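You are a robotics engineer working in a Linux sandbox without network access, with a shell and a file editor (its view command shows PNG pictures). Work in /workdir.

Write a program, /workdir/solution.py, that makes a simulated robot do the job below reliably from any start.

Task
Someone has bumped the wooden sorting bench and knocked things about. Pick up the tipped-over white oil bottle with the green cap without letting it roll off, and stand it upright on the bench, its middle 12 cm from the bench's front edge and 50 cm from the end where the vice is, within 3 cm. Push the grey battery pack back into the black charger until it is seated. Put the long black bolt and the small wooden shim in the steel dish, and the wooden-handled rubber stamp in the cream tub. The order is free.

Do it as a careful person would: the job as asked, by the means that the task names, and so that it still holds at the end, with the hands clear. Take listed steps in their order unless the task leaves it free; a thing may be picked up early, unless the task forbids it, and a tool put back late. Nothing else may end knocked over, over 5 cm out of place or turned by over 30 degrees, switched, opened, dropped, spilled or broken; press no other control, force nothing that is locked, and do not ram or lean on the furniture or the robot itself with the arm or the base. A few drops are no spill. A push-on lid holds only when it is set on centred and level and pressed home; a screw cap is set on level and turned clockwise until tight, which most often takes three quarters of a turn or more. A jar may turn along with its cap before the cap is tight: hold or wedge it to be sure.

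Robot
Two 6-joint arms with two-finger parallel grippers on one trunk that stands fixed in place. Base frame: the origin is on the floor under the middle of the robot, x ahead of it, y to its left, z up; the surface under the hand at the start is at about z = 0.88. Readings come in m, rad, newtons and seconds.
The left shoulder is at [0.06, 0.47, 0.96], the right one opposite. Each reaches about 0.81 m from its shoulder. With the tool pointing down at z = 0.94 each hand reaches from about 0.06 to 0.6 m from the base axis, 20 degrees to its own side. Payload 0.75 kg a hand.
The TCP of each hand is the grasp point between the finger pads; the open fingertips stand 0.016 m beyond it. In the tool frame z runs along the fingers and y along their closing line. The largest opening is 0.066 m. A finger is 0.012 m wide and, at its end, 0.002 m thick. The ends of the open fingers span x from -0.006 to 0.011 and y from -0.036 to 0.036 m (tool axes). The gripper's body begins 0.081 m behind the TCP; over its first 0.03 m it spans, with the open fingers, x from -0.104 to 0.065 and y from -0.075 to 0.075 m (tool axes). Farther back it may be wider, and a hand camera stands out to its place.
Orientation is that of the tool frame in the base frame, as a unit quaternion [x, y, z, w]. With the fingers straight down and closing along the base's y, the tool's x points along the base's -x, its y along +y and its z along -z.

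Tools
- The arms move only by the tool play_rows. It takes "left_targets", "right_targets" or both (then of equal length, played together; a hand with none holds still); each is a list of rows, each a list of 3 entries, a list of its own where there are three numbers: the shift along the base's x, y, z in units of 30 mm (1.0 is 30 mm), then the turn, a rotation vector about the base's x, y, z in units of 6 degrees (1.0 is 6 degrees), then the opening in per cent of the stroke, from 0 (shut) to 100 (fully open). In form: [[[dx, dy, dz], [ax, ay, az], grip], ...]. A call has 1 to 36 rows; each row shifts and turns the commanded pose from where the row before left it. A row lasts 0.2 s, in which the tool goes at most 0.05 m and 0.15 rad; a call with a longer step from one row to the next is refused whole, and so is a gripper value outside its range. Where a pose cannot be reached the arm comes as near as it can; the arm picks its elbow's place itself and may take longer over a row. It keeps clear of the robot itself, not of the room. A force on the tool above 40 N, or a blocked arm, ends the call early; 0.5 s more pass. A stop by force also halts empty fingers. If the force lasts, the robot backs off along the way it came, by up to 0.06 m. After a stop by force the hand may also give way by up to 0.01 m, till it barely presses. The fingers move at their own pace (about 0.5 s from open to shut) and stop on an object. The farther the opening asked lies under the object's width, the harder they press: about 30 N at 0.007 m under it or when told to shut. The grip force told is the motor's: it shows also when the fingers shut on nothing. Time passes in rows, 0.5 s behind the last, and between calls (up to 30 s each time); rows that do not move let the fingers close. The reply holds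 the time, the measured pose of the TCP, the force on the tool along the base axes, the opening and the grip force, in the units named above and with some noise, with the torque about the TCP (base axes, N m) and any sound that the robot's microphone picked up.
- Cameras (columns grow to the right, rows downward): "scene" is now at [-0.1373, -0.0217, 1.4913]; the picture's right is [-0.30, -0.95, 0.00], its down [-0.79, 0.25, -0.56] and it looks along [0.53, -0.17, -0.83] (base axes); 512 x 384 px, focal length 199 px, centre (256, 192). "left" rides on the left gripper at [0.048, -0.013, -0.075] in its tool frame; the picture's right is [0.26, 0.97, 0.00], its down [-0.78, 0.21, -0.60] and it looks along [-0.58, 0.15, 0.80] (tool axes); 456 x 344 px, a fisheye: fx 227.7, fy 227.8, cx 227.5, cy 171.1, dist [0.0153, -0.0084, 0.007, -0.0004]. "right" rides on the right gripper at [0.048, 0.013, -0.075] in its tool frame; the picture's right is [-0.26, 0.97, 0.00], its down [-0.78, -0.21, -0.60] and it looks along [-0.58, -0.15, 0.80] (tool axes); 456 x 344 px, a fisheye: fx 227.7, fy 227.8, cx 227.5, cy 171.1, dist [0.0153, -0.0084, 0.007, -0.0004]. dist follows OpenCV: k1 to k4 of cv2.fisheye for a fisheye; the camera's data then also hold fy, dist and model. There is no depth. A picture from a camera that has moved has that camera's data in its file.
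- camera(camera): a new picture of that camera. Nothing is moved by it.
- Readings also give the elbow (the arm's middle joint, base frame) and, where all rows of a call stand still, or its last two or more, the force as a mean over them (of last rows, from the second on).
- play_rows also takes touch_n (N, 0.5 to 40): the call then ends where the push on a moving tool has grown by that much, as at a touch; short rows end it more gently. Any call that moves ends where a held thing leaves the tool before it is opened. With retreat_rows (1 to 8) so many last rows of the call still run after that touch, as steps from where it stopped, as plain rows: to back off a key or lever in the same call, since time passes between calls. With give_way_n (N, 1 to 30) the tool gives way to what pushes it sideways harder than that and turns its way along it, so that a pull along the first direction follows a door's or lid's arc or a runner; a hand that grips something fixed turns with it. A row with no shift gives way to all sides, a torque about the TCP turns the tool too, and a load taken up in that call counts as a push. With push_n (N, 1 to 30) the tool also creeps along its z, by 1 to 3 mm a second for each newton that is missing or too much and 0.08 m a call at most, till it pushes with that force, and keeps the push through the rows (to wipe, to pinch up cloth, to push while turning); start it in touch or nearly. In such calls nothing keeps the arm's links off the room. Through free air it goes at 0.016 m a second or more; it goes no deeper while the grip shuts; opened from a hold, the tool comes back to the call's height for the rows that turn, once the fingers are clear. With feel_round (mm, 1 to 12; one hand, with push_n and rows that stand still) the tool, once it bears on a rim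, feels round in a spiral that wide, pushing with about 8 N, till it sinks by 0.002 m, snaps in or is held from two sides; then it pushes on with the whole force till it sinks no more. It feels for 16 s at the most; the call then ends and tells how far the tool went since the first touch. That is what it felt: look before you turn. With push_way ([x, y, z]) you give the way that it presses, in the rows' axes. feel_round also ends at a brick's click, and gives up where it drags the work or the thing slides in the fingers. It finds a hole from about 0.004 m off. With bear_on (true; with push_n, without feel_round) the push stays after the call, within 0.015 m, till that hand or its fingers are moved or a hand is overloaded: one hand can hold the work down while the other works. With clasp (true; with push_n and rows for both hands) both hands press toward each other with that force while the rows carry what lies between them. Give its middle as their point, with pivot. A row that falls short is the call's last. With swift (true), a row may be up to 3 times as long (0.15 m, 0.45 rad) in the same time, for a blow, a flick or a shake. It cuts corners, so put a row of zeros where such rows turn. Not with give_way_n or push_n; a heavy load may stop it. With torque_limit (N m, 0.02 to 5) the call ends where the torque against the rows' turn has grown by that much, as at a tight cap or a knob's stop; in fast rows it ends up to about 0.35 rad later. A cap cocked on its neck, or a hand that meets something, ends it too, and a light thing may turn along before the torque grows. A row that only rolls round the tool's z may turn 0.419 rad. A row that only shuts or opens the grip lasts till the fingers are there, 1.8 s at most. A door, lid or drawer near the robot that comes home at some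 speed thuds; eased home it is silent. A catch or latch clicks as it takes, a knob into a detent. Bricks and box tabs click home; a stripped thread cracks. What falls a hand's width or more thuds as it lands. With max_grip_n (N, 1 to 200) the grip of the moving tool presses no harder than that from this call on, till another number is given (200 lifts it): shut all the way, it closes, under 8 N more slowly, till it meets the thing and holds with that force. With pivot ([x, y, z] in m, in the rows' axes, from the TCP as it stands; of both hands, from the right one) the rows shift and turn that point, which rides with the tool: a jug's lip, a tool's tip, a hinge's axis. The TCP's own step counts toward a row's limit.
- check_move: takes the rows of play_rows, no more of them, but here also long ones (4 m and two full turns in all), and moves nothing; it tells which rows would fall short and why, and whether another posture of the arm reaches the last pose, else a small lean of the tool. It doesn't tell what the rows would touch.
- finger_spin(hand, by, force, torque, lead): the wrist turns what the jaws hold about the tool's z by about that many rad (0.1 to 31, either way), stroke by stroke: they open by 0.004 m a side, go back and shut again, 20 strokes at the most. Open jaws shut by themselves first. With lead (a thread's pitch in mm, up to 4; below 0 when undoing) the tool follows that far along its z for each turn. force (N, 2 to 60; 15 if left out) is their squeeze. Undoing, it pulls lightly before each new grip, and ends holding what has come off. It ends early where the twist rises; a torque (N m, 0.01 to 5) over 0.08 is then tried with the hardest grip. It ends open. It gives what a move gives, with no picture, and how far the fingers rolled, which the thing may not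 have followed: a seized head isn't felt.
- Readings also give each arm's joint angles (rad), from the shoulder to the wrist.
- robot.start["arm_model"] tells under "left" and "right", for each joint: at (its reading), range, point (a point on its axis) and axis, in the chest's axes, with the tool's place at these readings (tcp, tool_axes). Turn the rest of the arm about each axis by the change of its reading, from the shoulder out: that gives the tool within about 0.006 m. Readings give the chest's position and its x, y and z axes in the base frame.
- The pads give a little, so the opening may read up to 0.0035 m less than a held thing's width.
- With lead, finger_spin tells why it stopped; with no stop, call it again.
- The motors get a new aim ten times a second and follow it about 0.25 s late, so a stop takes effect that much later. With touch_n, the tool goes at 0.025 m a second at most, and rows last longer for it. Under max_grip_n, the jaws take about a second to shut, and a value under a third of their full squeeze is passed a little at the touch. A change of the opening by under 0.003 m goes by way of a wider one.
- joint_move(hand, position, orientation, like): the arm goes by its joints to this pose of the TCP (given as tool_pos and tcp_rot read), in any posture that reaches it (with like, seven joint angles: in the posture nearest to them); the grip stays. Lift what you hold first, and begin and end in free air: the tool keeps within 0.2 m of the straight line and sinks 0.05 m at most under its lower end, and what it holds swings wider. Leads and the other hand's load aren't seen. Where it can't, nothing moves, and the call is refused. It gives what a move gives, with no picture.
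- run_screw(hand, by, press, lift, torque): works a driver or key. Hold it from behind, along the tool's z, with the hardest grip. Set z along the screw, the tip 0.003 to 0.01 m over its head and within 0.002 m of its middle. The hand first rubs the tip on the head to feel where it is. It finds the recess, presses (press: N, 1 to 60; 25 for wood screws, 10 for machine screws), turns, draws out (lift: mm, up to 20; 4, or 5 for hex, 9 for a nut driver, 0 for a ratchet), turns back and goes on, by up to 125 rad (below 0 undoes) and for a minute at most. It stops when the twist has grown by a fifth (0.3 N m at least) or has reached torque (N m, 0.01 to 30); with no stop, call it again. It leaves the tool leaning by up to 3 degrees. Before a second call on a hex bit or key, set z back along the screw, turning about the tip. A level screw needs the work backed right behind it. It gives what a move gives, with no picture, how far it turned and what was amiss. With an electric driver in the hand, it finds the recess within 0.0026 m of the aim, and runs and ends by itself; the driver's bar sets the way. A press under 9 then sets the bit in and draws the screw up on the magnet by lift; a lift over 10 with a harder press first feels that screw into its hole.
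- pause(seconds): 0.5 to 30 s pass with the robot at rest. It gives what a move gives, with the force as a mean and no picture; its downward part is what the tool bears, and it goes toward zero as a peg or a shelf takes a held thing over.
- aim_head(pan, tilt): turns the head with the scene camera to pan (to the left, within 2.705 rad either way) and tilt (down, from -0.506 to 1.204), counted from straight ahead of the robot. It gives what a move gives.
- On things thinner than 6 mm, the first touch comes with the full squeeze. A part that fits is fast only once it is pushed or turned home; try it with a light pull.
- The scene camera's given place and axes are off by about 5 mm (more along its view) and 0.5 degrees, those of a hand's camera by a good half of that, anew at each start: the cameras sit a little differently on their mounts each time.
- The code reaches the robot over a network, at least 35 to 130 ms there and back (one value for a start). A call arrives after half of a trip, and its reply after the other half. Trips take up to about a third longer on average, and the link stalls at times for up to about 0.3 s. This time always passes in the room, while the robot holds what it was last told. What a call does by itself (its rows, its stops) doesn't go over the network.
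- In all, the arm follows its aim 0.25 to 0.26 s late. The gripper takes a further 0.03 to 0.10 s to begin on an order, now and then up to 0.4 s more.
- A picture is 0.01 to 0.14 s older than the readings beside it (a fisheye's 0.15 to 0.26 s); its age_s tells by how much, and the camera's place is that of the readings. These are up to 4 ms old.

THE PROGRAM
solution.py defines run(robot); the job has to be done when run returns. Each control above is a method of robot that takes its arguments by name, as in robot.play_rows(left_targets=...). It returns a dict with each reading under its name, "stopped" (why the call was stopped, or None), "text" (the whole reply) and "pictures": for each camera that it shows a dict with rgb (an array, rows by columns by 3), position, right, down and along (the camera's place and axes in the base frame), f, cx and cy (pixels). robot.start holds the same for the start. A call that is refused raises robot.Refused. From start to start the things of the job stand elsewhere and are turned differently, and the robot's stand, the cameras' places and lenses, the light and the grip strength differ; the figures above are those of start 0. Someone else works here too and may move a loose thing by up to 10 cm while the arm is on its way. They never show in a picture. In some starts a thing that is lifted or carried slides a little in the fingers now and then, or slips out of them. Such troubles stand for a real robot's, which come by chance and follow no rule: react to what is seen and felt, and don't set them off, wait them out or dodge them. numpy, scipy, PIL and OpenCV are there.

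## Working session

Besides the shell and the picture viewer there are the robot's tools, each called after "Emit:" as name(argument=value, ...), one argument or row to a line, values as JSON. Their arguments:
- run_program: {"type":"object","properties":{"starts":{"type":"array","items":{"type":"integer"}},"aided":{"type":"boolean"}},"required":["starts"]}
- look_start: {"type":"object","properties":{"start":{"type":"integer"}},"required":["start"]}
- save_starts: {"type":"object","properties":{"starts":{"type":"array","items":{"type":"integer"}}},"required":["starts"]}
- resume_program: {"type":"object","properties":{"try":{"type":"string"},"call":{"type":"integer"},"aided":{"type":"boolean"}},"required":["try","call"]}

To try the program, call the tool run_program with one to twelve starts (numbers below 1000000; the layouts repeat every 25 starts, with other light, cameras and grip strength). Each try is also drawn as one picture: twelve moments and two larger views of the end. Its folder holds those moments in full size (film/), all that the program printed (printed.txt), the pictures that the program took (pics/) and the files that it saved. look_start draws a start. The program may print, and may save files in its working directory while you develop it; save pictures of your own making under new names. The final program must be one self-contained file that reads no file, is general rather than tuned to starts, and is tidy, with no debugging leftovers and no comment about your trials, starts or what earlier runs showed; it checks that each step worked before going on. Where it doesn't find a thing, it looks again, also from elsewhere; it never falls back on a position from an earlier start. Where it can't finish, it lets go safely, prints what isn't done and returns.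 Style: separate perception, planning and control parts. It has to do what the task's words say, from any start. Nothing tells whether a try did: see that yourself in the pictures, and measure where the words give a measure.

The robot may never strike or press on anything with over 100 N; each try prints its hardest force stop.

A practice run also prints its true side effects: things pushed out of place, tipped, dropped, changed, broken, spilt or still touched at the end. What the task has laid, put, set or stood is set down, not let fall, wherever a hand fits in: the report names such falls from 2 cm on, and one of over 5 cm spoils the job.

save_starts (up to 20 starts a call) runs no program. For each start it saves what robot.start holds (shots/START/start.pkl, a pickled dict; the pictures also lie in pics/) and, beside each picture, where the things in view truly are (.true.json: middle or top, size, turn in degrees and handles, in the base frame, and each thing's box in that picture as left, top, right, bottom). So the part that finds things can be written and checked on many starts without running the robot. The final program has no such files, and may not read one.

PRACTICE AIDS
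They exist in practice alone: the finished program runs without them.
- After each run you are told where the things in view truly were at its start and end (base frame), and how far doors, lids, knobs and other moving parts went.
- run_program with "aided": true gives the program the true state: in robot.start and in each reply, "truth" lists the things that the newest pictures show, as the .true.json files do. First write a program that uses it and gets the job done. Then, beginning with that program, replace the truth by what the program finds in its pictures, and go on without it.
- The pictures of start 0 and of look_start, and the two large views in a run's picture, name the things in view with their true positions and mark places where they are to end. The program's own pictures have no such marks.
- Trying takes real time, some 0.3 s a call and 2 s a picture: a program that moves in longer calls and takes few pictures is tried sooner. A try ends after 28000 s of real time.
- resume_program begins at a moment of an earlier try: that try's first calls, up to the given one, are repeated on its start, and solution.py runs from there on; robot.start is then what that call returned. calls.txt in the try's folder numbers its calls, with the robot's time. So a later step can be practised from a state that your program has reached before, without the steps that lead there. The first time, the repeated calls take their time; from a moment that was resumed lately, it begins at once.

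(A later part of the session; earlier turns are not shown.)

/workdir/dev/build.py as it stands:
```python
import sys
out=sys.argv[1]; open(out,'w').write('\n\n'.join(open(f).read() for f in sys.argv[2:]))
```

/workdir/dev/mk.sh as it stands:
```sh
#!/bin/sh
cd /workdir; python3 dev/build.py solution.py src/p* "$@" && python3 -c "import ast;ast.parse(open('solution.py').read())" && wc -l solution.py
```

```bash
cd /workdir; cat src/p5_control.py src/p4a_paths.py src/p2b_things.py
```

```text
# ======================================================================================
# Control
# ======================================================================================


class Setback(Exception):
    """A step cannot go on as planned; the message tells what was seen or felt."""


class Arm:
    """Moves one arm along paths of joint readings, works its fingers and takes its pictures.

    Friction leaves each joint a dead band round its aim, and weight shifts that band. The arm leads each joint by
    half the band in the way that it is to turn, takes the lead back on arrival and learns the rest from the readings.
    """

    ROW_SHIFT, ROW_TURN, ROWS_PER_CALL = 0.03, np.radians(6), 36
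    STRETCHED = 0.8

    def __init__(self, robot, side):
        self.robot, self.side = robot, side
        self.kin = Kinematics(side, robot.start)
        self.lens = Camera(robot.start['pictures'][side], np.eye(4))
        self.wood_rgb = WOOD_RGB
        self.opening, self.held = MAX_GAP, None
        self.correction, self.snaps = np.zeros(6), 0
        self._note(robot.start)
        self.aim, self.aim_known = self.q.copy(), np.ones(6, bool)

    def _note(self, reply):
        self.reply = reply
        self.q = self.kin.read(reply)
        self.gap = max(reply[self.side + '_finger_gap'], 0.0)
        self.snaps += any(line.startswith('heard') and ('snap' in line or 'click' in line) for line in reply['text'].splitlines())

    @property
    def tool(self):
        """Where the tool is, by the readings and the latest picture."""
        return nudged(self.kin.tool(self.q), self.correction)

    @property
    def load(self):
        return self.held and self.held.points

    def posture(self, goal):
        return self.kin.joints(nudged(goal, -self.correction), LONGEST_REACH)

    def _aim_for(self, q, lead):
        """The aim that leaves the joints at q; lead is 1 for one that turns up, -1 down and 0 for one at rest."""
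        elbow, wrist, tool = self.kin.links(q)
        out, forearm, lever = length((wrist + tool[:3, 3])[:2] / 2), unit(wrist - elbow), np.cross(UP, tool[:3, Z])
        sag = [0, 3.19 * out - 0.12, 0.37, 0.51 * lever @ forearm, 0.31 * lever @ unit(np.cross(forearm, tool[:3, Z])), 0]
        return q + np.radians(lead * [0.14, 0.32 + 1.6 * out, 0.49, 0.13, 0.21, 0.24] - sag)

    def play(self, steps):
        """Play steps of the commanded pose; returns why the robot stopped, or None."""
        grip = float(np.clip(100 * self.opening / MAX_GAP, 0, 100))
        rows = [[(s[:3] / self.ROW_SHIFT).tolist(), (s[3:] / self.ROW_TURN).tolist(), grip] for s in steps]
        for i in range(0, len(rows), self.ROWS_PER_CALL):
            try:
                self._note(self.robot.play_rows(**{self.side + '_targets': rows[i:i + self.ROWS_PER_CALL]}))
                trouble = self.reply['stopped']
            except self.robot.Refused as refusal:
                trouble = str(refusal)
            if trouble:
                self.aim, self.aim_known = self.q.copy(), np.zeros(6, bool)
                return trouble
        return None

    def _timed(self, path, pace):
        """The path cut into rows that start and end gently and go at most pace each."""
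        places = self.kin.nominal(path)
        steps = difference(places[1:], places[:-1])
        cost = np.max([length(steps[:, :3]), 0.3 * length(steps[:, 3:]), 0.4 * np.abs(np.diff(path[:, 2]))], 0)
        way = np.r_[0, np.cumsum(cost + 1e-9)]
        count = int(way[-1] / pace) + 1
        speed = np.r_[1, np.full(count, 2), 1] if count > 1 else np.ones(1)
        marks = np.r_[0, np.cumsum(speed)] / speed.sum() * way[-1]
        return np.stack([np.interp(marks, way, joint) for joint in path.T], -1)

    def _drive(self, path, pace):
        """Play a path once; returns why the robot stopped, or None, and the joints' leads at the end."""
        path = self._timed(np.vstack([self.q, path]), pace)
        lead, aims = np.zeros(6), [self.aim]
        for a, b in zip(path, path[1:]):
            lead = np.clip(lead + (b - a) / 0.001, -1, 1)
            aim = self._aim_for(b, lead)
            step = difference(self.kin.nominal(aim), self.kin.nominal(aims[-1]))
            parts = int(max(length(step[:3]) / 0.045, length(step[3:]) / 0.135)) + 1
            aims += list(np.linspace(aims[-1], aim, parts + 1)[1:])
        self.aim = self._aim_for(path[-1], np.zeros(6))
        places = self.kin.nominal(np.array(aims + aims[-1:] * 2 + [self.aim]))
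        return self.play(difference(places[1:], places[:-1])), lead

    def follow(self, path, pace=0.012, contact=False):
        """Go along a path of joint readings. With contact the arm is expected to be held up on the way.

        In a nearly straight arm the shoulder's friction alone reads as a force that stops it, so there it goes on.
        """
        path, start = np.asarray(path), self.q
        if not np.isfinite(path).all():
            raise Setback('the arm cannot reach there')
        for _ in range(4):
            stopped, lead = self._drive(path, pace)
            if not stopped or 'force on the tool' not in stopped or self.q[2] > self.STRETCHED:
                break
            path = path[min(np.argmin(length(path - self.q)) + 1, len(path) - 1):]
        if stopped:
            raise Setback('the arm stopped: ' + stopped)
        if not contact:
            miss, driven = self.q - path[-1], np.abs(lead) > 0.99
            trust = np.where(self.aim_known & (np.abs(miss) < 0.015), 0.5, 1.0)
            self.aim = self.aim + miss * trust * driven
            self.aim_known |= driven & (np.ptp(np.vstack([start, path]), axis=0) > 0.03)

    def step_to(self, goal, point=Gripper.PAD, contact=False):
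        """One small move to a pose, minding a point of the tool most.

        The shoulder sticks hardest, so the other joints do it wherever that leans the tool only a little.
        """
        offset, weights = pose(p=point), np.array([1 / 0.3 / MM] * 3 + [1 / 0.01] * 3)
        miss = difference(goal @ offset, self.tool @ offset)
        here = self.kin.tool(self.q) @ offset
        slope = difference(self.kin.tool(self.q + 1e-5 * np.eye(6)) @ offset, here).T / 1e-5
        step = np.linalg.lstsq(slope * weights[:, None] * [1, 0, 1, 1, 1, 1], miss * weights, rcond=1e-6)[0]
        goal_q = self.q + step if length(miss[3:] - slope[3:] @ step) < 0.02 else self.posture(goal)
        if not self.kin.freedom(goal_q) > -0.08:
            raise Setback('the arm cannot reach there')
        self.follow([goal_q], contact=contact)

    def settle(self, goal, point=Gripper.PAD, tolerance=1.0 * MM, tries=4):
        """Close in on a nearby pose until a point of the tool is within the tolerance."""
        for _ in range(tries):
            miss = difference(goal @ pose(p=point), self.tool @ pose(p=point))
            if length(miss[:3]) < tolerance and length(miss[3:]) < 0.025:
                return
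            self.step_to(goal, point)

    def relax(self):
        """Stop pushing, and stay where the arm is."""
        self.follow([self.q], contact=True)

    def set_opening(self, opening):
        opening = min(opening, MAX_GAP)
        if abs(opening - self.opening) > MM:
            self.opening = opening
            self.play(np.zeros((1, 6)))

    def picture(self):
        picture = self.robot.camera(camera=self.side)['pictures'][self.side]
        view = View(picture, self.kin, self.q, self.gap, self.wood_rgb)
        self.wood_rgb = 0.7 * self.wood_rgb + 0.3 * view.wood_rgb
        return view
# ======================================================================================
# Planning
# ======================================================================================

EASY_REACH, LONGEST_REACH = 0.58, 0.603


def raised(kin, q, heights, way=UP):
    """The postures with the tool lifted by the given heights, and drawn in where the arm would have to stretch."""
    reach = np.maximum(length(kin.links(q + kin.error[:6])[1]), EASY_REACH)
    return kin.joints(shifted(kin.tool(q), np.asarray(heights)[..., None] * way), reach)


def route(world, kin, start, end, gap, load=None, floor=0.0, margin=0.02):
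    """A path that rises, crosses just high enough to keep the margin, and sinks; and its least free space."""
    count = int(np.clip(np.abs(end - start).max() / 0.05, 3, 48))
    line, heights = np.linspace(start, end, count), np.r_[np.arange(0, 0.1, 0.0125), np.arange(0.1, 0.27, 0.025)]
    need, best = np.zeros(count), np.full(count, -1.0)
    for height in heights:
        tight = np.flatnonzero(best < margin)
        if len(tight):
            q = raised(kin, line[tight], height)
            room = np.where(kin.freedom(q) > -0.08, world.room(kin, np.nan_to_num(q), gap, load, floor, 3), -1)
            better = room > best[tight] + 0.001
            need[tight[better]], best[tight[better]] = height, room[better]
    need = np.maximum(need, np.maximum(np.r_[need[1:], 0], np.r_[0, need[:-1]]))
    need = np.minimum(np.maximum.accumulate(need), np.maximum.accumulate(need[::-1])[::-1])
    path = np.vstack([raised(kin, start, np.linspace(0, need[0], 5)[1:-1]), raised(kin, line, need),
                      raised(kin, end, np.linspace(need[-1], 0, 5)[1:-1]), end])
    if np.isnan(path).any() or kin.freedom(path).min() < min(-0.08, kin.freedom(start)):
        return line, -1.0
    return path, world.room(kin, path[3:-4], gap, load, floor).min()


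def seen_share(world, arm, q, points, without):
    """For each posture, the share of the points that the hand's camera would show."""
    eyes, clear = arm.kin.camera(q), clear_pixels(arm.lens, arm.kin.lens(), arm.gap, arm.load)
    inside = sample(clear, arm.lens.pixels(apply(inverse(eyes), points))) > 0
    ways = unit(eyes[:, None, :3, 3] - points)
    sight = points[:, None] + ways[:, :, None] * np.arange(0.01, 0.14, 0.012)[:, None]
    return (inside & (world.distance(sight, without, 0.0).min(-1) > 0)).mean(1)


def lookouts(world, arm, points, name, count, floor, rng):
    """Postures from which the hand's camera sees the points of a thing well, each from another side."""
    kin, middle = arm.kin, points.mean(0)
    nearest = 0.11 + 0.8 * length(points - middle).max()
    heading, tilt, roll, ahead, far = rng.uniform([-1.3, -0.4, -0.5, 0.05, nearest], [1.3, 0.9, 0.5, 0.45, nearest + 0.17],
                                                  (2500, 5)).T
    R = attitude(kin.bearing(middle) + heading, tilt, roll)
    sight = far[:, None] * unit(np.c_[-ahead, 0.15 * ahead * kin.sign, np.ones(len(far))])
    q = kin.joints(pose(R, middle - (R @ (kin.lens()[:3, 3] + sight)[..., None])[..., 0]))
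    q = q[(kin.freedom(q) > 0.05) & (q[:, 2] > 0.8)]
    q = q[kin.tool(q)[:, Z, 3] > BENCH_Z + floor + 0.03][:300]
    q = q[world.room(kin, q, arm.gap, arm.load, floor, 3) > 0.022] if len(q) else q
    if not len(q):
        return []
    eyes = kin.camera(q)[:, :3, 3] - middle
    value = seen_share(world, arm, q, points, [name]) ** 2 / length(eyes) * np.minimum(1, unit(eyes)[:, Z] / 0.7)
    chosen = [arm.q]
    for _ in range(count):
        best = np.argmax(value * np.exp(-0.1 * np.abs(q - chosen[-1]).max(1)))
        chosen.append(q[best])
        value = value * (1 - 0.9 * np.exp(-(length(unit(eyes) - unit(eyes[best])) / 0.5) ** 2))
    return chosen[1:]


def survey_postures(world, arm, count, rng):
    """Postures high over one arm's half of the bench that show it and its edges, and that calibrate the arm."""
    kin, bench = arm.kin, world.bench
    first, last = (-0.62, -0.05) if kin.side == 'left' else (-0.95, -0.35)
    spots = apply(bench, rng.uniform([-0.02, first, 0.18], [0.28, last, 0.25], (1500, 3)))
    heading, tilt, roll = rng.uniform([-1.3, -0.6, -0.25], [1.3, 0.6, 0.25], (len(spots), 3)).T
    q = kin.joints(pose(attitude(kin.bearing(spots) + heading, tilt, roll), spots))
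    q = q[(kin.freedom(q) > 0.08) & (q[:, 2] > 0.75)][:400]
    q = q[world.room(kin, q, MAX_GAP, floor=0.12, stride=3) > 0.025]
    eyes = kin.camera(q)
    clear = clear_pixels(arm.lens, kin.lens(), MAX_GAP)

    def quality(x, y, z=0.0):
        local = apply(inverse(eyes), apply(bench, np.stack(np.broadcast_arrays(x, y, z), -1)))
        far = length(local)
        return sample(clear, arm.lens.pixels(local)) * np.minimum(1, (0.3 / far) ** 2) * (far < 0.55)

    inside = apply(inverse(bench), eyes[:, :3, 3])
    along, across = np.arange(first, min(last, -0.24), 0.04), np.arange(0.2, 0.44, 0.03)
    top = quality(*grid(np.arange(0.02, 0.48, 0.04), np.arange(first - 0.06, min(last + 0.1, -0.12), 0.04)), 0.02)
    front = np.minimum(quality(-0.03, along), quality(0.06, along)) * (inside[:, [X]] > 0.07)
    end = np.minimum(quality(across, -0.04), quality(across, 0.05)) * (inside[:, [Y]] < -0.04)
    seen = np.c_[top, front, end]
    worth = np.concatenate([np.full(part.shape[1], share / part.shape[1])
                            for part, share in ((top, 1.0), (front, 0.15), (end, 0.15))])
    slopes = np.stack([difference(kin.camera(q, kin.error + 1e-3 * e), eyes) for e in np.diag(kin.ERROR_SPREAD)], -1)
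    slopes = slopes / 1e-3 / Calibration.PLAY[:, None]
    gains = np.swapaxes(slopes, 1, 2) @ slopes
    known, novel, chosen = np.eye(18), np.ones(len(q)), []
    for _ in range(count):
        learnt = np.linalg.slogdet(known + gains)[1] - np.linalg.slogdet(known)[1]
        best = np.argmax((seen @ worth + 0.02 * learnt) * novel)
        chosen.append(q[best])
        worth, known = worth * (1 - 0.45 * seen[best]), known + gains[best]
        novel[length(inside - inside[best]) < 0.05] *= 0.5
    return sorted(chosen, key=lambda posture: -kin.sign * posture[0])
MODELS = {
    'bottle': Model(Solid((0, 0), [(19, 0, WHITE), (22.8, 2.5, WHITE), (22.8, 65.3, GREEN), (22.8, 75.1, WHITE),
                                   (22.8, 80.2, WHITE), (18, 88.7, WHITE), (8.7, 103.7, WHITE), (8.7, 107.8, GREEN),
                                   (11.7, 110.4, GREEN), (11.7, 126.1, GREEN)]),
                    rests=[(X, 0), (X, 90)], symmetry=0),
    'stamp': Model(Solid((28, 11.2), [(2.5, 0, ORANGE), (2.5, 16, ORANGE), (1, 17.5, ORANGE)]),
                   Solid((0, 0), [(8.6, 17, ORANGE), (7.6, 27, ORANGE), (7.5, 37, ORANGE), (12.4, 49, ORANGE),
                                  (15.6, 58, ORANGE), (15.4, 65, ORANGE), (11.2, 72, ORANGE), (5, 75.8, ORANGE)]),
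                   rests=[(X, 0), (X, 88), (Y, 108)], symmetry=2),
    'shim': Model(Solid((58.4, 5.4), [(0.5, 0, OLIVE), (0.5, 19.6, OLIVE)]), rests=[(X, 0), (X, 90)], symmetry=2),
    'bolt': Model(Solid((0, 0), [(6, 0, BLACK), (6, 4.4, BLACK), (2.7, 4.4, BLACK), (2.7, 59.4, BLACK)]),
                  rests=[(X, 93.4)], symmetry=0),
    'battery': Model(Solid((10.9, 9.5), [(2.8, 0, BLACK), (2.8, 24, BLACK)]),
                     Solid((6.9, 4.3), [(11.8, 23.8, BLACK), (15.9, 29.4, BLACK), (17.9, 38.6, GREY), (18.6, 45, GREY),
                                        (17.6, 50.1, GREY), (14, 52.2, PLATE)]),
                     rests=[(X, 0), (X, 180), (X, 75), (Y, 74)], symmetry=2),
    'charger': Model(Solid((32.8, 56), [(5.5, 0, SLATE), (6.5, 42.5, SLATE), (2.3, 47.2, SLATE)]),
                     marks=[patch((28.2, 12.1), (0, -40.3), 47.2, SLATE, BLUE),
                            patch((16, 14.1), (0, 20), 47.2, SLATE, BLACK)],
                     rests=[(X, 0), (Y, 91), (Y, -91)], wobble=0.08),
    'tub': Model(Solid((22.4, 27.4), [(15.7, 0, CREAM), (18.8, 5.9, CREAM), (18.8, 58.5, CREAM), (17.3, 58.5, CREAM),
                                      (15, 3, CREAM)]), symmetry=2),
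    'dish': Model(Solid((0, 0), [(60, 0, OTHER), (66, 8, OTHER), (72.5, 38, OTHER), (74.5, 40.5, STEEL),
                                 (70.5, 40.5, STEEL), (63.5, 9, STEEL), (58, 3, STEEL)]), symmetry=0),
}
HOLDERS = ('dish', 'tub', 'charger')

# The battery's foot in the charger's frame when it is seated, and how deep the socket is.
SEAT, SOCKET_DEPTH = np.array([0, 20, 20.2]) * MM, 27 * MM
MODELS['loaded charger'] = Model(*MODELS['charger'].solids, *[solid.moved(SEAT) for solid in MODELS['battery'].solids],
                                 marks=MODELS['charger'].marks[:1], rests=[(X, 0), (Y, 91), (Y, -91)], wobble=0.08)

# What is built on the bench, in mm in the bench frame: x inward from the front edge, y along it from the vice's end.
FITTINGS = [Shape(block(*bounds)) for bounds in [
    ((-10, 138), (-210, -50), (0, 25)),  # foot of the vice
    ((-90, 108), (-200, -60), (-40, 125)),  # vice
    ((460, 620), (-415, 0), (0, 320)),  # drawer cabinet
    ((515, 620), (-1500, -490), (0, 110)),  # cable trunking
    ((480, 520), (-625, -575), (15, 90)),  # the charger's plug
    ((208, 432), (-940, -760), (0, 20)),  # scale
    ((20, 175), (-1090, -965), (0, 20)),  # ink pad
    ((60, 620), (-1500, -1085), (0, 200)),  # motor test rig
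    ((610, 680), (-1500, 400), (0, 700)),  # wall
]]


class World:
    """The bench, the poses of the things on it, and the last known middles of those that have gone missing."""

    def __init__(self, bench):
        self.bench = bench
        self.poses, self.lost = {}, {}

    def bodies(self, without=()):
        return [(shape, self.bench) for shape in FITTINGS] + \
               [(MODELS[name], place) for name, place in self.poses.items() if name not in without]

    def changed(self, name, place):
        """A copy in which a thing lies elsewhere, or is gone if place is None."""
        world = World(self.bench)
        world.poses = {other: known for other, known in {**self.poses, name: place}.items() if known is not None}
        return world

    def middle(self, name):
        return apply(self.poses[name], MODELS[name].middle)

    def holds(self, holder, name):
        """Whether the middle or the foot of a thing lies within the outline of another one."""
        points = apply(inverse(self.poses[holder]) @ self.poses[name], [MODELS[name].middle, np.zeros(3)])
        walls = MODELS[holder].walls
        return (points @ walls[:, :3].T + walls[:, 3]).max(1).min() < -2 * MM

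    def distance(self, points, without=(), within=0.035):
        """From each point to the nearest body; FAR where that is not within the given range."""
        flat = np.ascontiguousarray(points.reshape(-1, 3).T, np.float32)
        nearest = np.full(flat.shape[1], FAR, np.float32)
        for shape, place in self.bodies(without):
            middle, half = apply(place, shape.middle), np.abs(place[:3, :3]) @ shape.half + within
            near = np.flatnonzero(flat[Z] < middle[Z] + half[Z])
            for axis in (Y, X):
                near = near[np.abs(flat[axis, near] - middle[axis]) < half[axis]]
            if len(near):
                nearest[near] = np.minimum(nearest[near], shape.distance(apply(inverse(place), flat[:, near].T)))
        return nearest.reshape(points.shape[:-1])

    def room(self, kin, q, gap, load=None, floor=0.0, stride=1):
        """The least free space round the arm in each posture.

        load is a carried thing's points in the tool frame. The bench counts as lying floor higher than it does
        for the fingers and the load, and at its true height for the rest. A stride makes the test rough and quick.
        """
        q = np.atleast_2d(q)
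        if len(q) > 200:
            return np.concatenate([self.room(kin, part, gap, load, floor, stride)
                                   for part in np.array_split(q, len(q) // 200 + 1)])
        points, extra = Gripper.points(kin, gap)
        if load is not None:
            points, extra = np.vstack([points, load]), np.r_[extra, np.zeros(len(load))]
        points, extra = apply(kin.tool(q), points[::stride]), extra[::stride]
        above = points[..., Z] - BENCH_Z - np.where(extra > 0, max(floor, 0), floor)
        hand = (np.minimum(self.distance(points), above) - extra).min(1)
        centres, radii = kin.spine(q)
        return np.minimum(hand, (self.distance(centres, within=FAR) - radii).min(1))
```

```bash
cd /workdir; dev/mk.sh dev/log.py; cat dev/t_right.py; cat dev/sum.py
```

```text
2451 solution.py
exec(open('/workdir/dev/lib.py').read()); use('p0','p1','p2','p3','p4')
def show(W,K,n,G):
    t=time.time(); p=plan_transfer(W,K.values(),n,G)
    if p is None: print('   ',n,'NONE',len(G.costs)); return
    a=W.poses[n]@inverse(p.held.place); b=p.goal@inverse(p.held.place); qa,qb=p.kin.joints(a),p.kin.joints(b)
    print('   ',n,len(G.costs),p.kin.side,'cost %.1f tilt %.0f %.0f q2 %.2f %.2f'%(p.cost,np.degrees(np.arccos(-a[2,2])),np.degrees(np.arccos(-b[2,2])),qa[2],qb[2]),'low %.0f'%((apply(p.goal,MODELS[n].hull)[:,2].min()-.88)*1e3),'room %.0f %.0f'%(1e3*W.room(p.kin,qa,p.opening,floor=-.06)[0],1e3*W.changed(n,None).room(p.kin,qb,p.held.width+.012,floor=-.06)[0]),'t %.1f'%(time.time()-t),'off',difference(p.goal,T0)*1e3,'pinch',inverse(p.held.place)[:3,3]*1e3,flush=True)
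for run in sys.argv[1:]:
    D=loadrun(run); K={h:Kinematics(h,D['start']) for h in ('right','left')}
    for l in D['log']:
        if l['kind']=='pic': K[l['side']].error=l['error']
    P=[l for l in D['log'] if l['kind']=='pic' and 'charger' in l.get('poses',{})]
    W=World(D['bench']); W.poses=dict(D['poses']); T1=P[-1]["poses"]["charger"]; T0=[l['poses']['charger'] for l in P if abs(l['poses']['charger'][2,2])<.3][-1]; print(run,T1[2,2])
    W.poses.pop("battery",0); W.poses.pop("loaded charger",0); W.poses['charger']=T0; show(W,K,'charger',goals_righted(W,'charger',T0))
    del W.poses['charger']; n='loaded charger'; W.poses[n]=T1; show(W,K,n,goals_laid_back(W,n,T0))
exec(open('/workdir/dev/lib.py').read()); use('p0','p1')
for d in sorted(glob.glob(f'runs/{sys.argv[1]}_start*'),key=lambda d:int(d.split('start')[1])):
    try: D=pickle.load(open(d+'/log.pkl','rb'))
    except Exception as e: print(d,'no log'); continue
    T=D['TT']; s=d[5:]+' '
    if T:
        def rel(a,b): return turn(Z,-np.radians(T[b]['yaw']))@(np.array(T[a]['centre'])-T[b]['centre'])*1e3
        for a,b in (('roller bolt','steel parts dish'),('wooden shim','steel parts dish'),('rubber stamp','empty plastic tub'),('spare battery pack','battery charger')):
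            s+='%s %s t%d | '%(a.split()[1][:4],rel(a,b).round().astype(int),T[a]['tilt'])
        b=T['silicone oil bottle']; c=T['side bench top']; c=c.get('top',c.get('centre')); s+='bottle %s t%d'%(((np.array(b['centre'])-c-[-.188,.37,0])*1e3).round().astype(int),b['tilt'])
    print(s,open(d+'/trace.txt').read().split('\n')[-2])
```

Emit:
run_program(
  starts=[19,20,21,22,23,24],
  aided=true,
)

```text
start 19: the program ran to its end; ended at 534 s after 239 calls; force stops 0; side effects: none; picture: runs/017_start19/film.png
truly, at the start (base frame, m): battery charger middle [0.564, -0.104, 0.904], turned -47.0 degrees; roller bolt middle [0.482, 0.145, 0.884], turned -90.0 degrees; steel parts dish middle [0.67, 0.114, 0.901], turned -92.0 degrees; wooden shim middle [0.458, 0.038, 0.89], turned 52.0 degrees; silicone oil bottle middle [0.444, -0.237, 0.902], turned 2.0 degrees; side bench top top [0.638, -0.32, 0.88], turned -90.0 degrees; rubber stamp middle [0.45, -0.12, 0.919], turned -90.0 degrees; empty plastic tub middle [0.477, 0.24, 0.91], turned 10.0 degrees; spare battery pack middle [0.39, 0.13, 0.907], turned -90.0 degrees; lid middle [0.444, -0.294, 0.902], turned 2.0 degrees; vice jaw middle [0.333, 0.42, 0.95], slid to -0.0 (shut 0.0, open 0.08); vice screw bar middle [0.258, 0.42, 0.926], turned to -0.0 degrees (shut 0.0, open 200.0)
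truly, at the end (base frame, m): battery charger middle [0.564, -0.104, 0.904], turned -47.0 degrees; steel parts dish middle [0.67, 0.114, 0.901], turned -92.0 degrees; wooden shim middle [0.671, 0.113, 0.904], turned 151.0 degrees; silicone oil bottle middle [0.45, 0.047, 0.941], turned 31.0 degrees; side bench top top [0.638, -0.32, 0.88], turned -90.0 degrees; rubber stamp middle [0.558, 0.238, 0.923], turned 3.0 degrees; empty plastic tub middle [0.559, 0.239, 0.91], turned 11.0 degrees; vice screw bar middle [0.258, 0.42, 0.926], turned to -0.0 degrees (shut 0.0, open 200.0); vice jaw middle [0.333, 0.42, 0.95], slid to -0.0 (shut 0.0, open 0.08); ink pad middle [0.41, -0.48, 0.888], turned -90.0 degrees; motor test switch middle [0.53, -0.6, 0.951], turned to 0.0 degrees (shut 0.0, open 60.0)
truly, parts that move: vice jaw slides from 0 (shut) to 80 (open) mm: -0 at the start, -0 to -0 on the way, -0 at the end; vice screw bar turns from 0 (shut) to 200 (open) degrees: -0 at the start, -0 to -0 on the way, -0 at the end; motor test switch turns from 0 (shut) to 60 (open) degrees: 0 at the start, 0 to 0 on the way, 0 at the end; second left small parts cabinet drawer slides from 0 (shut) to 125 (open) mm: 0 at the start, 0 to 0 on the way, 0 at the end; top left small parts cabinet drawer slides from 0 (shut) to 125 (open) mm: 0 at the start, 0 to 0 on the way, 0 at the end; second second small parts cabinet drawer slides from 0 (shut) to 125 (open) mm: 0 at the start, 0 to 0 on the way, 0 at the end; third left small parts cabinet drawer slides from 0 (shut) to 125 (open) mm: 0 at the start, 0 to 0 on the way, 0 at the end; top second small parts cabinet drawer slides from 0 (shut) to 125 (open) mm: 0 at the start, 0 to 0 on the way, 0 at the end
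Starting the step afresh: the tub is not where it was.

start 20: the program ran to its end; ended at 469 s after 218 calls; force stops 0; side effects: none; picture: runs/017_start20/film.png
truly, at the start (base frame, m): battery charger middle [0.715, -0.301, 0.904], turned -83.0 degrees; roller bolt middle [0.482, -0.055, 0.884], turned -90.0 degrees; steel parts dish middle [0.676, -0.102, 0.901], turned -45.0 degrees; wooden shim middle [0.487, -0.215, 0.89], turned 153.0 degrees; silicone oil bottle middle [0.444, -0.437, 0.902], turned 2.0 degrees; side bench top top [0.638, -0.52, 0.88], turned -90.0 degrees; rubber stamp middle [0.45, -0.319, 0.919], turned -90.0 degrees; empty plastic tub middle [0.491, 0.071, 0.91], turned -76.0 degrees; spare battery pack middle [0.39, -0.07, 0.907], turned -90.0 degrees; vice jaw middle [0.333, 0.22, 0.95], slid to -0.0 (shut 0.0, open 0.08); vice screw bar middle [0.258, 0.22, 0.926], turned to -0.0 degrees (shut 0.0, open 200.0)
truly, at the end (base frame, m): battery charger middle [0.716, -0.301, 0.904], turned -83.0 degrees; roller bolt middle [0.687, -0.093, 0.899], turned -39.0 degrees; steel parts dish middle [0.676, -0.102, 0.901], turned -45.0 degrees; wooden shim middle [0.684, -0.118, 0.905], turned -152.0 degrees; silicone oil bottle middle [0.451, -0.153, 0.941], turned 74.0 degrees; side bench top top [0.638, -0.52, 0.88], turned -90.0 degrees; rubber stamp middle [0.494, 0.076, 0.923], turned 14.0 degrees; empty plastic tub middle [0.491, 0.071, 0.91], turned -77.0 degrees; ink pad middle [0.41, -0.68, 0.888], turned -90.0 degrees; motor test switch middle [0.53, -0.8, 0.951], turned to 0.0 degrees (shut 0.0, open 60.0)
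truly, parts that move: vice jaw slides from 0 (shut) to 80 (open) mm: -0 at the start, -0 to -0 on the way, -0 at the end; vice screw bar turns from 0 (shut) to 200 (open) degrees: -0 at the start, -0 to -0 on the way, -0 at the end; motor test switch turns from 0 (shut) to 60 (open) degrees: 0 at the start, 0 to 0 on the way, 0 at the end; second left small parts cabinet drawer slides from 0 (shut) to 125 (open) mm: 0 at the start, 0 to 0 on the way, 0 at the end; second second small parts cabinet drawer slides from 0 (shut) to 125 (open) mm: 0 at the start, 0 to 0 on the way, 0 at the end; top left small parts cabinet drawer slides from 0 (shut) to 125 (open) mm: 0 at the start, 0 to 0 on the way, 0 at the end; top second small parts cabinet drawer slides from 0 (shut) to 125 (open) mm: 0 at the start, 0 to 0 on the way, 0 at the end; third left small parts cabinet drawer slides from 0 (shut) to 125 (open) mm: 0 at the start, 0 to 0 on the way, 0 at the end

start 21: the program ran to its end; ended at 555 s after 268 calls; force stops 0; side effects: none; picture: runs/017_start21/film.png
truly, at the start (base frame, m): battery charger middle [0.634, -0.228, 0.904], turned -123.0 degrees; roller bolt middle [0.432, -0.005, 0.884], turned -90.0 degrees; steel parts dish middle [0.577, 0.016, 0.901], turned -154.0 degrees; wooden shim middle [0.297, -0.216, 0.89], turned 80.0 degrees; silicone oil bottle middle [0.394, -0.387, 0.902], turned 2.0 degrees; side bench top top [0.588, -0.47, 0.88], turned -90.0 degrees; rubber stamp middle [0.4, -0.27, 0.919], turned -90.0 degrees; empty plastic tub middle [0.343, 0.086, 0.91], turned -9.0 degrees; vice jaw middle [0.283, 0.27, 0.95], slid to -0.0 (shut 0.0, open 0.08); spare battery pack middle [0.34, -0.02, 0.907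], turned -90.0 degrees; vice screw bar middle [0.208, 0.27, 0.926], turned to -0.0 degrees (shut 0.0, open 200.0)
truly, at the end (base frame, m): battery charger middle [0.634, -0.228, 0.904], turned -123.0 degrees; roller bolt middle [0.598, 0.003, 0.899], turned -113.0 degrees; steel parts dish middle [0.577, 0.016, 0.901], turned -154.0 degrees; wooden shim middle [0.571, 0.018, 0.909], turned -133.0 degrees; silicone oil bottle middle [0.4, -0.102, 0.941], turned -15.0 degrees; side bench top top [0.588, -0.47, 0.88], turned -90.0 degrees; rubber stamp middle [0.343, 0.086, 0.923], turned -73.0 degrees; empty plastic tub middle [0.343, 0.086, 0.91], turned -9.0 degrees; ink pad middle [0.36, -0.63, 0.888], turned -90.0 degrees; motor test switch middle [0.48, -0.75, 0.951], turned to 0.0 degrees (shut 0.0, open 60.0); parts scale tare button middle [0.514, -0.505, 0.899], slid to -0.0 (shut 0.0, open 0.002)
truly, parts that move: vice jaw slides from 0 (shut) to 80 (open) mm: -0 at the start, -0 to -0 on the way, -0 at the end; vice screw bar turns from 0 (shut) to 200 (open) degrees: -0 at the start, -0 to -0 on the way, -0 at the end; motor test switch turns from 0 (shut) to 60 (open) degrees: 0 at the start, 0 to 0 on the way, 0 at the end; second left small parts cabinet drawer slides from 0 (shut) to 125 (open) mm: 0 at the start, 0 to 0 on the way, 0 at the end; top left small parts cabinet drawer slides from 0 (shut) to 125 (open) mm: 0 at the start, 0 to 0 on the way, 0 at the end; second second small parts cabinet drawer slides from 0 (shut) to 125 (open) mm: 0 at the start, 0 to 0 on the way, 0 at the end; top second small parts cabinet drawer slides from 0 (shut) to 125 (open) mm: 0 at the start, 0 to 0 on the way, 0 at the end; top third small parts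 cabinet drawer slides from 0 (shut) to 125 (open) mm: 0 at the start, 0 to 0 on the way, 0 at the end
Starting the step afresh: the battery has slid to the fingertips.

start 22: the program ran to its end; ended at 442 s after 212 calls; force stops 0; side effects: none; picture: runs/017_start22/film.png
truly, at the start (base frame, m): battery charger middle [0.547, -0.197, 0.904], turned -86.0 degrees; roller bolt middle [0.432, -0.005, 0.884], turned -90.0 degrees; steel parts dish middle [0.576, -0.061, 0.901], turned -2.0 degrees; wooden shim middle [0.388, -0.159, 0.89], turned -4.0 degrees; silicone oil bottle middle [0.394, -0.387, 0.902], turned 2.0 degrees; side bench top top [0.588, -0.47, 0.88], turned -90.0 degrees; rubber stamp middle [0.4, -0.269, 0.919], turned -90.0 degrees; empty plastic tub middle [0.433, 0.128, 0.91], turned -148.0 degrees; vice jaw middle [0.283, 0.27, 0.95], slid to -0.0 (shut 0.0, open 0.08); vice screw bar middle [0.208, 0.27, 0.926], turned to -0.0 degrees (shut 0.0, open 200.0); spare battery pack middle [0.34, -0.02, 0.907], turned -90.0 degrees
truly, at the end (base frame, m): battery charger middle [0.546, -0.198, 0.904], turned -86.0 degrees; roller bolt middle [0.56, -0.025, 0.899], turned -48.0 degrees; steel parts dish middle [0.576, -0.061, 0.901], turned -2.0 degrees; wooden shim middle [0.578, -0.067, 0.9], turned 15.0 degrees; silicone oil bottle middle [0.399, -0.103, 0.941], turned 149.0 degrees; side bench top top [0.588, -0.47, 0.88], turned -90.0 degrees; rubber stamp middle [0.434, 0.129, 0.923], turned 0.0 degrees; empty plastic tub middle [0.433, 0.128, 0.91], turned -148.0 degrees; ink pad middle [0.36, -0.63, 0.888], turned -90.0 degrees; motor test switch middle [0.48, -0.75, 0.951], turned to 0.0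 degrees (shut 0.0, open 60.0); parts scale tare button middle [0.514, -0.505, 0.899], slid to -0.0 (shut 0.0, open 0.002)
truly, parts that move: vice jaw slides from 0 (shut) to 80 (open) mm: -0 at the start, -0 to -0 on the way, -0 at the end; vice screw bar turns from 0 (shut) to 200 (open) degrees: -0 at the start, -0 to -0 on the way, -0 at the end; motor test switch turns from 0 (shut) to 60 (open) degrees: 0 at the start, 0 to 0 on the way, 0 at the end; second left small parts cabinet drawer slides from 0 (shut) to 125 (open) mm: 0 at the start, 0 to 0 on the way, 0 at the end; top left small parts cabinet drawer slides from 0 (shut) to 125 (open) mm: 0 at the start, 0 to 0 on the way, 0 at the end; second second small parts cabinet drawer slides from 0 (shut) to 125 (open) mm: 0 at the start, 0 to 0 on the way, 0 at the end; top second small parts cabinet drawer slides from 0 (shut) to 125 (open) mm: 0 at the start, 0 to 0 on the way, 0 at the end; top right small parts cabinet drawer slides from 0 (shut) to 125 (open) mm: 0 at the start, 0 to 0 on the way, 0 at the end

start 23: the program ran to its end; ended at 456 s after 223 calls; force stops 0; side effects: none; picture: runs/017_start23/film.png
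truly, at the start (base frame, m): battery charger middle [0.611, -0.32, 0.904], turned 42.0 degrees; roller bolt middle [0.382, -0.055, 0.884], turned -90.0 degrees; steel parts dish middle [0.582, -0.116, 0.901], turned -70.0 degrees; wooden shim middle [0.36, -0.216, 0.89], turned -30.0 degrees; silicone oil bottle middle [0.344, -0.437, 0.902], turned 2.0 degrees; side bench top top [0.538, -0.52, 0.88], turned -90.0 degrees; rubber stamp middle [0.35, -0.32, 0.919], turned -90.0 degrees; empty plastic tub middle [0.454, 0.063, 0.91], turned -91.0 degrees; lid middle [0.344, -0.494, 0.902], turned 2.0 degrees; spare battery pack middle [0.29, -0.07, 0.907], turned -90.0 degrees; vice jaw middle [0.233, 0.22, 0.95], slid to -0.0 (shut 0.0, open 0.08); vice screw bar middle [0.158, 0.22, 0.926], turned to -0.0 degrees (shut 0.0, open 200.0); parts scale middle [0.55, -0.5, 0.889], turned -90.0 degrees; battery charger cord middle [0.636, -0.237, 0.889]
truly, at the end (base frame, m): battery charger middle [0.611, -0.32, 0.904], turned 42.0 degrees; roller bolt middle [0.578, -0.114, 0.898], turned -71.0 degrees; steel parts dish middle [0.582, -0.117, 0.901], turned -70.0 degrees; wooden shim middle [0.572, -0.116, 0.911], turned 87.0 degrees; silicone oil bottle middle [0.351, -0.151, 0.941], turned 105.0 degrees; side bench top top [0.538, -0.52, 0.88], turned -90.0 degrees; rubber stamp middle [0.455, 0.063, 0.923], turned 5.0 degrees; empty plastic tub middle [0.454, 0.063, 0.91], turned -91.0 degrees; ink pad middle [0.31, -0.68, 0.888], turned -90.0 degrees; motor test switch middle [0.43, -0.8, 0.951], turned to 0.0 degrees (shut 0.0, open 60.0); parts scale tare button middle [0.464, -0.555, 0.899], slid to -0.0 (shut 0.0, open 0.002)
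truly, parts that move: vice jaw slides from 0 (shut) to 80 (open) mm: -0 at the start, -0 to -0 on the way, -0 at the end; vice screw bar turns from 0 (shut) to 200 (open) degrees: -0 at the start, -0 to -0 on the way, -0 at the end; motor test switch turns from 0 (shut) to 60 (open) degrees: 0 at the start, 0 to 0 on the way, 0 at the end; second second small parts cabinet drawer slides from 0 (shut) to 125 (open) mm: 0 at the start, 0 to 0 on the way, 0 at the end; top second small parts cabinet drawer slides from 0 (shut) to 125 (open) mm: 0 at the start, 0 to 0 on the way, 0 at the end; second left small parts cabinet drawer slides from 0 (shut) to 125 (open) mm: 0 at the start, 0 to 0 on the way, 0 at the end; top left small parts cabinet drawer slides from 0 (shut) to 125 (open) mm: 0 at the start, 0 to 0 on the way, 0 at the end; third second small parts cabinet drawer slides from 0 (shut) to 125 (open) mm: 0 at the start, 0 to 0 on the way, 0 at the end

start 24: the program ran to its end; ended at 450 s after 207 calls; force stops 0; side effects: none; picture: runs/017_start24/film.png
truly, at the start (base frame, m): battery charger middle [0.515, -0.234, 0.904], turned -80.0 degrees; roller bolt middle [0.382, -0.055, 0.884], turned -90.0 degrees; steel parts dish middle [0.604, -0.075, 0.901], turned 9.0 degrees; wooden shim middle [0.29, -0.184, 0.89], turned 123.0 degrees; silicone oil bottle middle [0.344, -0.437, 0.902], turned 2.0 degrees; side bench top top [0.538, -0.52, 0.88], turned -90.0 degrees; rubber stamp middle [0.35, -0.32, 0.919], turned -90.0 degrees; empty plastic tub middle [0.385, 0.088, 0.91], turned -30.0 degrees; lid middle [0.344, -0.494, 0.902], turned 2.0 degrees; vice jaw middle [0.233, 0.22, 0.95], slid to -0.0 (shut 0.0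, open 0.08); parts scale middle [0.55, -0.5, 0.889], turned -90.0 degrees; vice screw bar middle [0.158, 0.22, 0.926], turned to -0.0 degrees (shut 0.0, open 200.0); ink pad middle [0.31, -0.68, 0.888], turned -90.0 degrees; spare battery pack middle [0.29, -0.07, 0.907], turned -90.0 degrees; battery charger cord middle [0.656, -0.215, 0.886]; battery charger plug middle [0.727, -0.25, 0.942], turned -90.0 degrees
truly, at the end (base frame, m): battery charger middle [0.517, -0.234, 0.904], turned -80.0 degrees; roller bolt middle [0.617, -0.075, 0.898], turned -66.0 degrees; steel parts dish middle [0.604, -0.075, 0.901], turned 9.0 degrees; wooden shim middle [0.603, -0.079, 0.911], turned 16.0 degrees; silicone oil bottle middle [0.35, -0.154, 0.941], turned -60.0 degrees; side bench top top [0.538, -0.52, 0.88], turned -90.0 degrees; rubber stamp middle [0.386, 0.089, 0.923], turned 179.0 degrees; empty plastic tub middle [0.385, 0.088, 0.91], turned -30.0 degrees; ink pad middle [0.31, -0.68, 0.888], turned -90.0 degrees; motor test switch middle [0.43, -0.8, 0.951], turned to 0.0 degrees (shut 0.0, open 60.0); parts scale tare button middle [0.464, -0.555, 0.899], slid to -0.0 (shut 0.0, open 0.002)
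truly, parts that move: vice jaw slides from 0 (shut) to 80 (open) mm: -0 at the start, -0 to -0 on the way, -0 at the end; vice screw bar turns from 0 (shut) to 200 (open) degrees: -0 at the start, -0 to -0 on the way, -0 at the end; motor test switch turns from 0 (shut) to 60 (open) degrees: 0 at the start, 0 to 0 on the way, 0 at the end; second second small parts cabinet drawer slides from 0 (shut) to 125 (open) mm: 0 at the start, 0 to 0 on the way, 0 at the end; second left small parts cabinet drawer slides from 0 (shut) to 125 (open) mm: 0 at the start, 0 to 0 on the way, 0 at the end; top second small parts cabinet drawer slides from 0 (shut) to 125 (open) mm: 0 at the start, 0 to 0 on the way, 0 at the end; top left small parts cabinet drawer slides from 0 (shut) to 125 (open) mm: 0 at the start, 0 to 0 on the way, 0 at the end; third second small parts cabinet drawer slides from 0 (shut) to 125 (open) mm: 0 at the start, 0 to 0 on the way, 0 at the end
```

```bash
cd /workdir; python3 dev/sum.py 017; grep "!!\|LOST\|SLID\|heard" runs/017_*/trace.txt | cut -c1-200
```

```text
017_start19 bolt [ 24 -23  -2] t86 | shim [1 1 3] t0 | stam [-1 -1 13] t0 | batt [ 0 19 23] t0 | bottle [ 0 -3 61] t0 calls 239 pics 87 real 691 t 534.3
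017_start20 bolt [ 1 14 -2] t86 | shim [17 -6  4] t50 | stam [-4  4 13] t0 | batt [-1 20 23] t0 | bottle [ 1 -3 61] t0 calls 218 pics 72 real 626 t 468.8
017_start21 bolt [-13  21  -2] t86 | shim [ 5 -4  8] t11 | stam [ 0  0 13] t0 | batt [ 0 20 23] t0 | bottle [ 0 -2 61] t0 calls 268 pics 89 real 768 t 555.0
017_start22 bolt [-17  35  -2] t86 | shim [ 2 -6 -1] t90 | stam [-1  0 13] t0 | batt [-1 20 23] t0 | bottle [-1 -3 61] t0 calls 212 pics 73 real 616 t 441.7
017_start23 bolt [-4 -3 -3] t87 | shim [-4 -9 10] t3 | stam [ 0  1 13] t0 | batt [ 0 20 23] t0 | bottle [ 1 -1 61] t0 calls 223 pics 75 real 605 t 456.1
017_start24 bolt [13 -2 -3] t86 | shim [-2 -4 10] t7 | stam [ 0  1 13] t0 | batt [ 0 20 23] t0 | bottle [ 0 -4 61] t0 calls 207 pics 71 real 593 t 450.2
runs/017_start19/trace.txt:   held shim score 0.70 ('SLID', [1.2, 0.5, 1.3, 0.9, -15.7, 2.8]) gap 11.2
runs/017_start19/trace.txt:   look #31 corr [-0.5  0.4  0.  -0.1  2.4  2.1] LOST tub
runs/017_start19/trace.txt:!! Starting the step afresh: the tub is not where it was.
runs/017_start19/trace.txt:   held bolt score 0.87 ('SLID', [-1.3, 0.5, -2.1, 0.4, 0.2, 1.3]) gap 3.7
runs/017_start19/trace.txt:!!    >> probe [0. 0.] [-0.6  0.9 25.6] [ 0.  -0.1 13.6]
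runs/017_start19/trace.txt:   <205 play_rows> None | ['heard: snap']
runs/017_start19/trace.txt:   held bottle score 0.66 ('SLID', [-0.9, 0.2, 3.2, -0.3, -24.6, 0.3]) gap 43.9
runs/017_start20/trace.txt:   held shim score 0.65 ('SLID', [2.1, -0.1, 3.2, -0.2, 0.2, 0.3]) gap 10.8
runs/017_start20/trace.txt:!!    >> probe [0. 0.] [ 0.8  0.5 24.4] [ 0.6 -0.4 11.9]
runs/017_start20/trace.txt:   <182 play_rows> None | ['heard: snap']
runs/017_start20/trace.txt:   held bottle score 0.58 ('SLID', [5.0, 0.2, 5.0, -1.2, -2.4, 1.1]) gap 44.0
runs/017_start21/trace.txt:   held shim score 0.80 ('SLID', [1.5, 0.4, 1.9, 1.5, 54.0, 1.8]) gap 11.2
runs/017_start21/trace.txt:   held battery score 0.69 ('SLID', [1.6, 0.2, 3.9, -0.0, -110.8, 0.1]) gap 44.8
runs/017_start21/trace.txt:   held battery score 0.59 ('SLID', [3.4, 0.0, 1.2, 0.3, -0.6, -0.2]) gap 44.8
runs/017_start21/trace.txt:   held battery score 0.59 ('SLID', [2.3, 0.0, 4.8, 0.1, 0.1, -0.0]) gap 44.3
runs/017_start21/trace.txt:!! Starting the step afresh: the battery has slid to the fingertips.
runs/017_start21/trace.txt:   held battery score 0.69 ('SLID', [-2.0, 0.2, 4.0, 0.1, -113.8, 0.1]) gap 44.3
runs/017_start21/trace.txt:   held battery score 0.66 ('SLID', [1.6, 0.2, 1.3, 0.7, -45.4, -0.6]) gap 44.3
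runs/017_start21/trace.txt:!!    >> probe [0. 0.] [-0.6  1.1 26.4] [ 3.3 -0.2 25.4]
runs/017_start21/trace.txt:!!    >> probe [0. 0.] [-0.1 -0.3 27.1] [ 1.1 -0.1 26.4]
runs/017_start21/trace.txt:!!    >> probe [-1.5 -1. ] [-1.6 -1.4 28.2] [ 1.9 -1.6 26.1]
runs/017_start21/trace.txt:   held battery score 0.54 ('SLID', [0.3, 0.1, -0.6, 0.1, 90.3, -0.1]) gap 44.6
runs/017_start21/trace.txt:!!    >> probe [1.  1.5] [ 0.1  1.7 22.7] [ 0.9  2.2 16. ]
runs/017_start21/trace.txt:   <235 play_rows> None | ['heard: snap']
runs/017_start22/trace.txt:!!    >> probe [0. 0.] [-1.   1.6 19.6] [ 0.7  1.7 12.4]
runs/017_start22/trace.txt:   <177 play_rows> None | ['heard: snap']
runs/017_start23/trace.txt:   held stamp score 0.60 ('SLID', [-0.2, 0.4, 2.5, -0.9, -8.5, 0.3]) gap 29.7
runs/017_start23/trace.txt:!!    >> probe [0. 0.] [ 0.5 -1.2 20.6] [-0.4  0.4 15.3]
runs/017_start23/trace.txt:   <186 play_rows> None | ['heard: snap']
runs/017_start24/trace.txt:!!    >> probe [0. 0.] [-0.   0.6 27.1] [ 0.3  0.4 16.5]
runs/017_start24/trace.txt:   <173 play_rows> None | ['heard: snap']
```

```bash
cd /workdir; python3 dev/t_right.py 016_start10 016_start4 015_start10 015_start4 2>&1 | tail -20; cat dev/lib.py
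```

```text
016_start10 0.9891544771264418
    charger 324 right cost 4.4 tilt 55 67 q2 1.22 0.92 low 1 room 9 18 t 0.0 off [ -14.17    7.18  -12.98 -785.98  340.52  226.63] pinch [30.12 20.61 23.6 ]
    loaded charger NONE 823
016_start4 0.9026926711159824
    charger 113 right cost 3.7 tilt 45 65 q2 1.30 0.91 low 1 room 9 14 t 0.0 off [ -12.72    9.26  -16.46 -886.78  344.44  195.27] pinch [31.14  6.36 23.6 ]
    loaded charger 340 right cost 9.1 tilt 32 63 q2 0.97 1.68 low 1 room 6 6 t 0.1 off [   0.73   32.97   -4.61 -450.23  231.24   -1.22] pinch [-0.   19.26 70.87]
015_start10 0.9256079586083455
    charger 333 right cost 4.5 tilt 55 67 q2 1.20 0.94 low 1 room 9 18 t 0.0 off [ -14.27    7.23  -13.27 -783.32  328.18  236.7 ] pinch [30.03 20.63 23.6 ]
    loaded charger 819 right cost 7.2 tilt 27 63 q2 0.75 1.49 low 1 room 6 7 t 0.1 off [  17.46   28.59   -4.24 -440.03  250.09   -3.4 ] pinch [ 0.   24.48 69.19]
015_start4 0.8890363446646259
    charger 102 right cost 4.5 tilt 45 65 q2 1.36 0.96 low 1 room 9 15 t 0.1 off [ -12.8    16.8   -13.46 -875.05  352.52  193.66] pinch [31.21 20.34 23.6 ]
    loaded charger 303 right cost 9.0 tilt 31 62 q2 0.93 1.61 low 1 room 6 8 t 0.0 off [   0.82   32.88   -1.5  -449.38  232.8    -6.74] pinch [ 0.   18.69 70.78]
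import sys,pickle,time,glob,os
os.chdir('/workdir')
import numpy as np, cv2
np.set_printoptions(precision=2,suppress=True,linewidth=220)
def loadrun(run): return pickle.load(open((glob.glob(f'/workdir/runs/{run}/log.pkl') or glob.glob(f'/workdir/runs/{run}*/log.pkl'))[0],'rb'))
def sheet(ims,path,cols=4,s=1.0,labels=None):
    ims=[cv2.resize(np.ascontiguousarray(im[...,::-1]),None,fx=s,fy=s,interpolation=cv2.INTER_CUBIC if s>1 else cv2.INTER_AREA) for im in ims]
    for i,im in enumerate(ims): cv2.putText(im,str(labels[i] if labels else i),(3,14),0,.5,(0,0,255),1)
    while len(ims)%cols: ims.append(ims[0]*0)
    cv2.imwrite(path,np.vstack([np.hstack(ims[i:i+cols]) for i in range(0,len(ims),cols)]))
def use(*names):
    for n in names:
        for f in sorted(glob.glob(f'/workdir/src/{n}*.py')): exec(compile(open(f).read(),f,'exec'),globals())
def views_of(D):
    st=D['start']; K={h:Kinematics(h,st) for h in ('right','left')}; V=[]
    for l in D['log']:
        if l['kind']!='pic': continue
        K[l['side']].error=l['error']
        v=View(dict(st['pictures'][l['side']],rgb=l['rgb']),K[l['side']],l['q'],l['gap'],WOOD_RGB); v.pose=l['pose']; v.log=l; V.append(v)
    return K,V
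def wire(im,v,T,s,col=(0,255,0),k=1):
    lo,hi=s.middle-s.half,s.middle+s.half; C=np.c_[tuple(grid(*zip(lo,hi)))]
    for a in range(8):
        for b in range(a):
            if bin(a^b).count('1')==1:
                P=apply(T,np.linspace(C[a],C[b],30)); P=P[v.local(P)[:,2]>0.02]
                if len(P)>1: cv2.polylines(im,[((v.project(P)+.5)*k).astype(np.int32)],False,col,1,cv2.LINE_AA)

def crop(v,model,T,others=(),size=300,draw=True,pad=1.15):
    c=apply(T,model.middle); r=length(model.half)/length(c-v.position)*v.focal[0]*pad; k=size/2/r; u=v.project(c)
    M=np.array([[k,0,size/2-k*u[0]],[0,k,size/2-k*u[1]]]); im=cv2.warpAffine(np.clip(255*(v.levelled/255)**.7,0,255).astype(np.uint8),M,(size,size),flags=cv2.INTER_CUBIC)
    if draw:
        o=Outline.of(model,T,v,list(others))
        for p,m in zip(v.project(o.points)@M[:,:2].T+M[:,2],o.materials): cv2.circle(im,tuple((p*16).astype(int)),14,(255,0,0) if m[1]==OTHER else (255,255,0),-1,cv2.LINE_AA,4)
    return im
```

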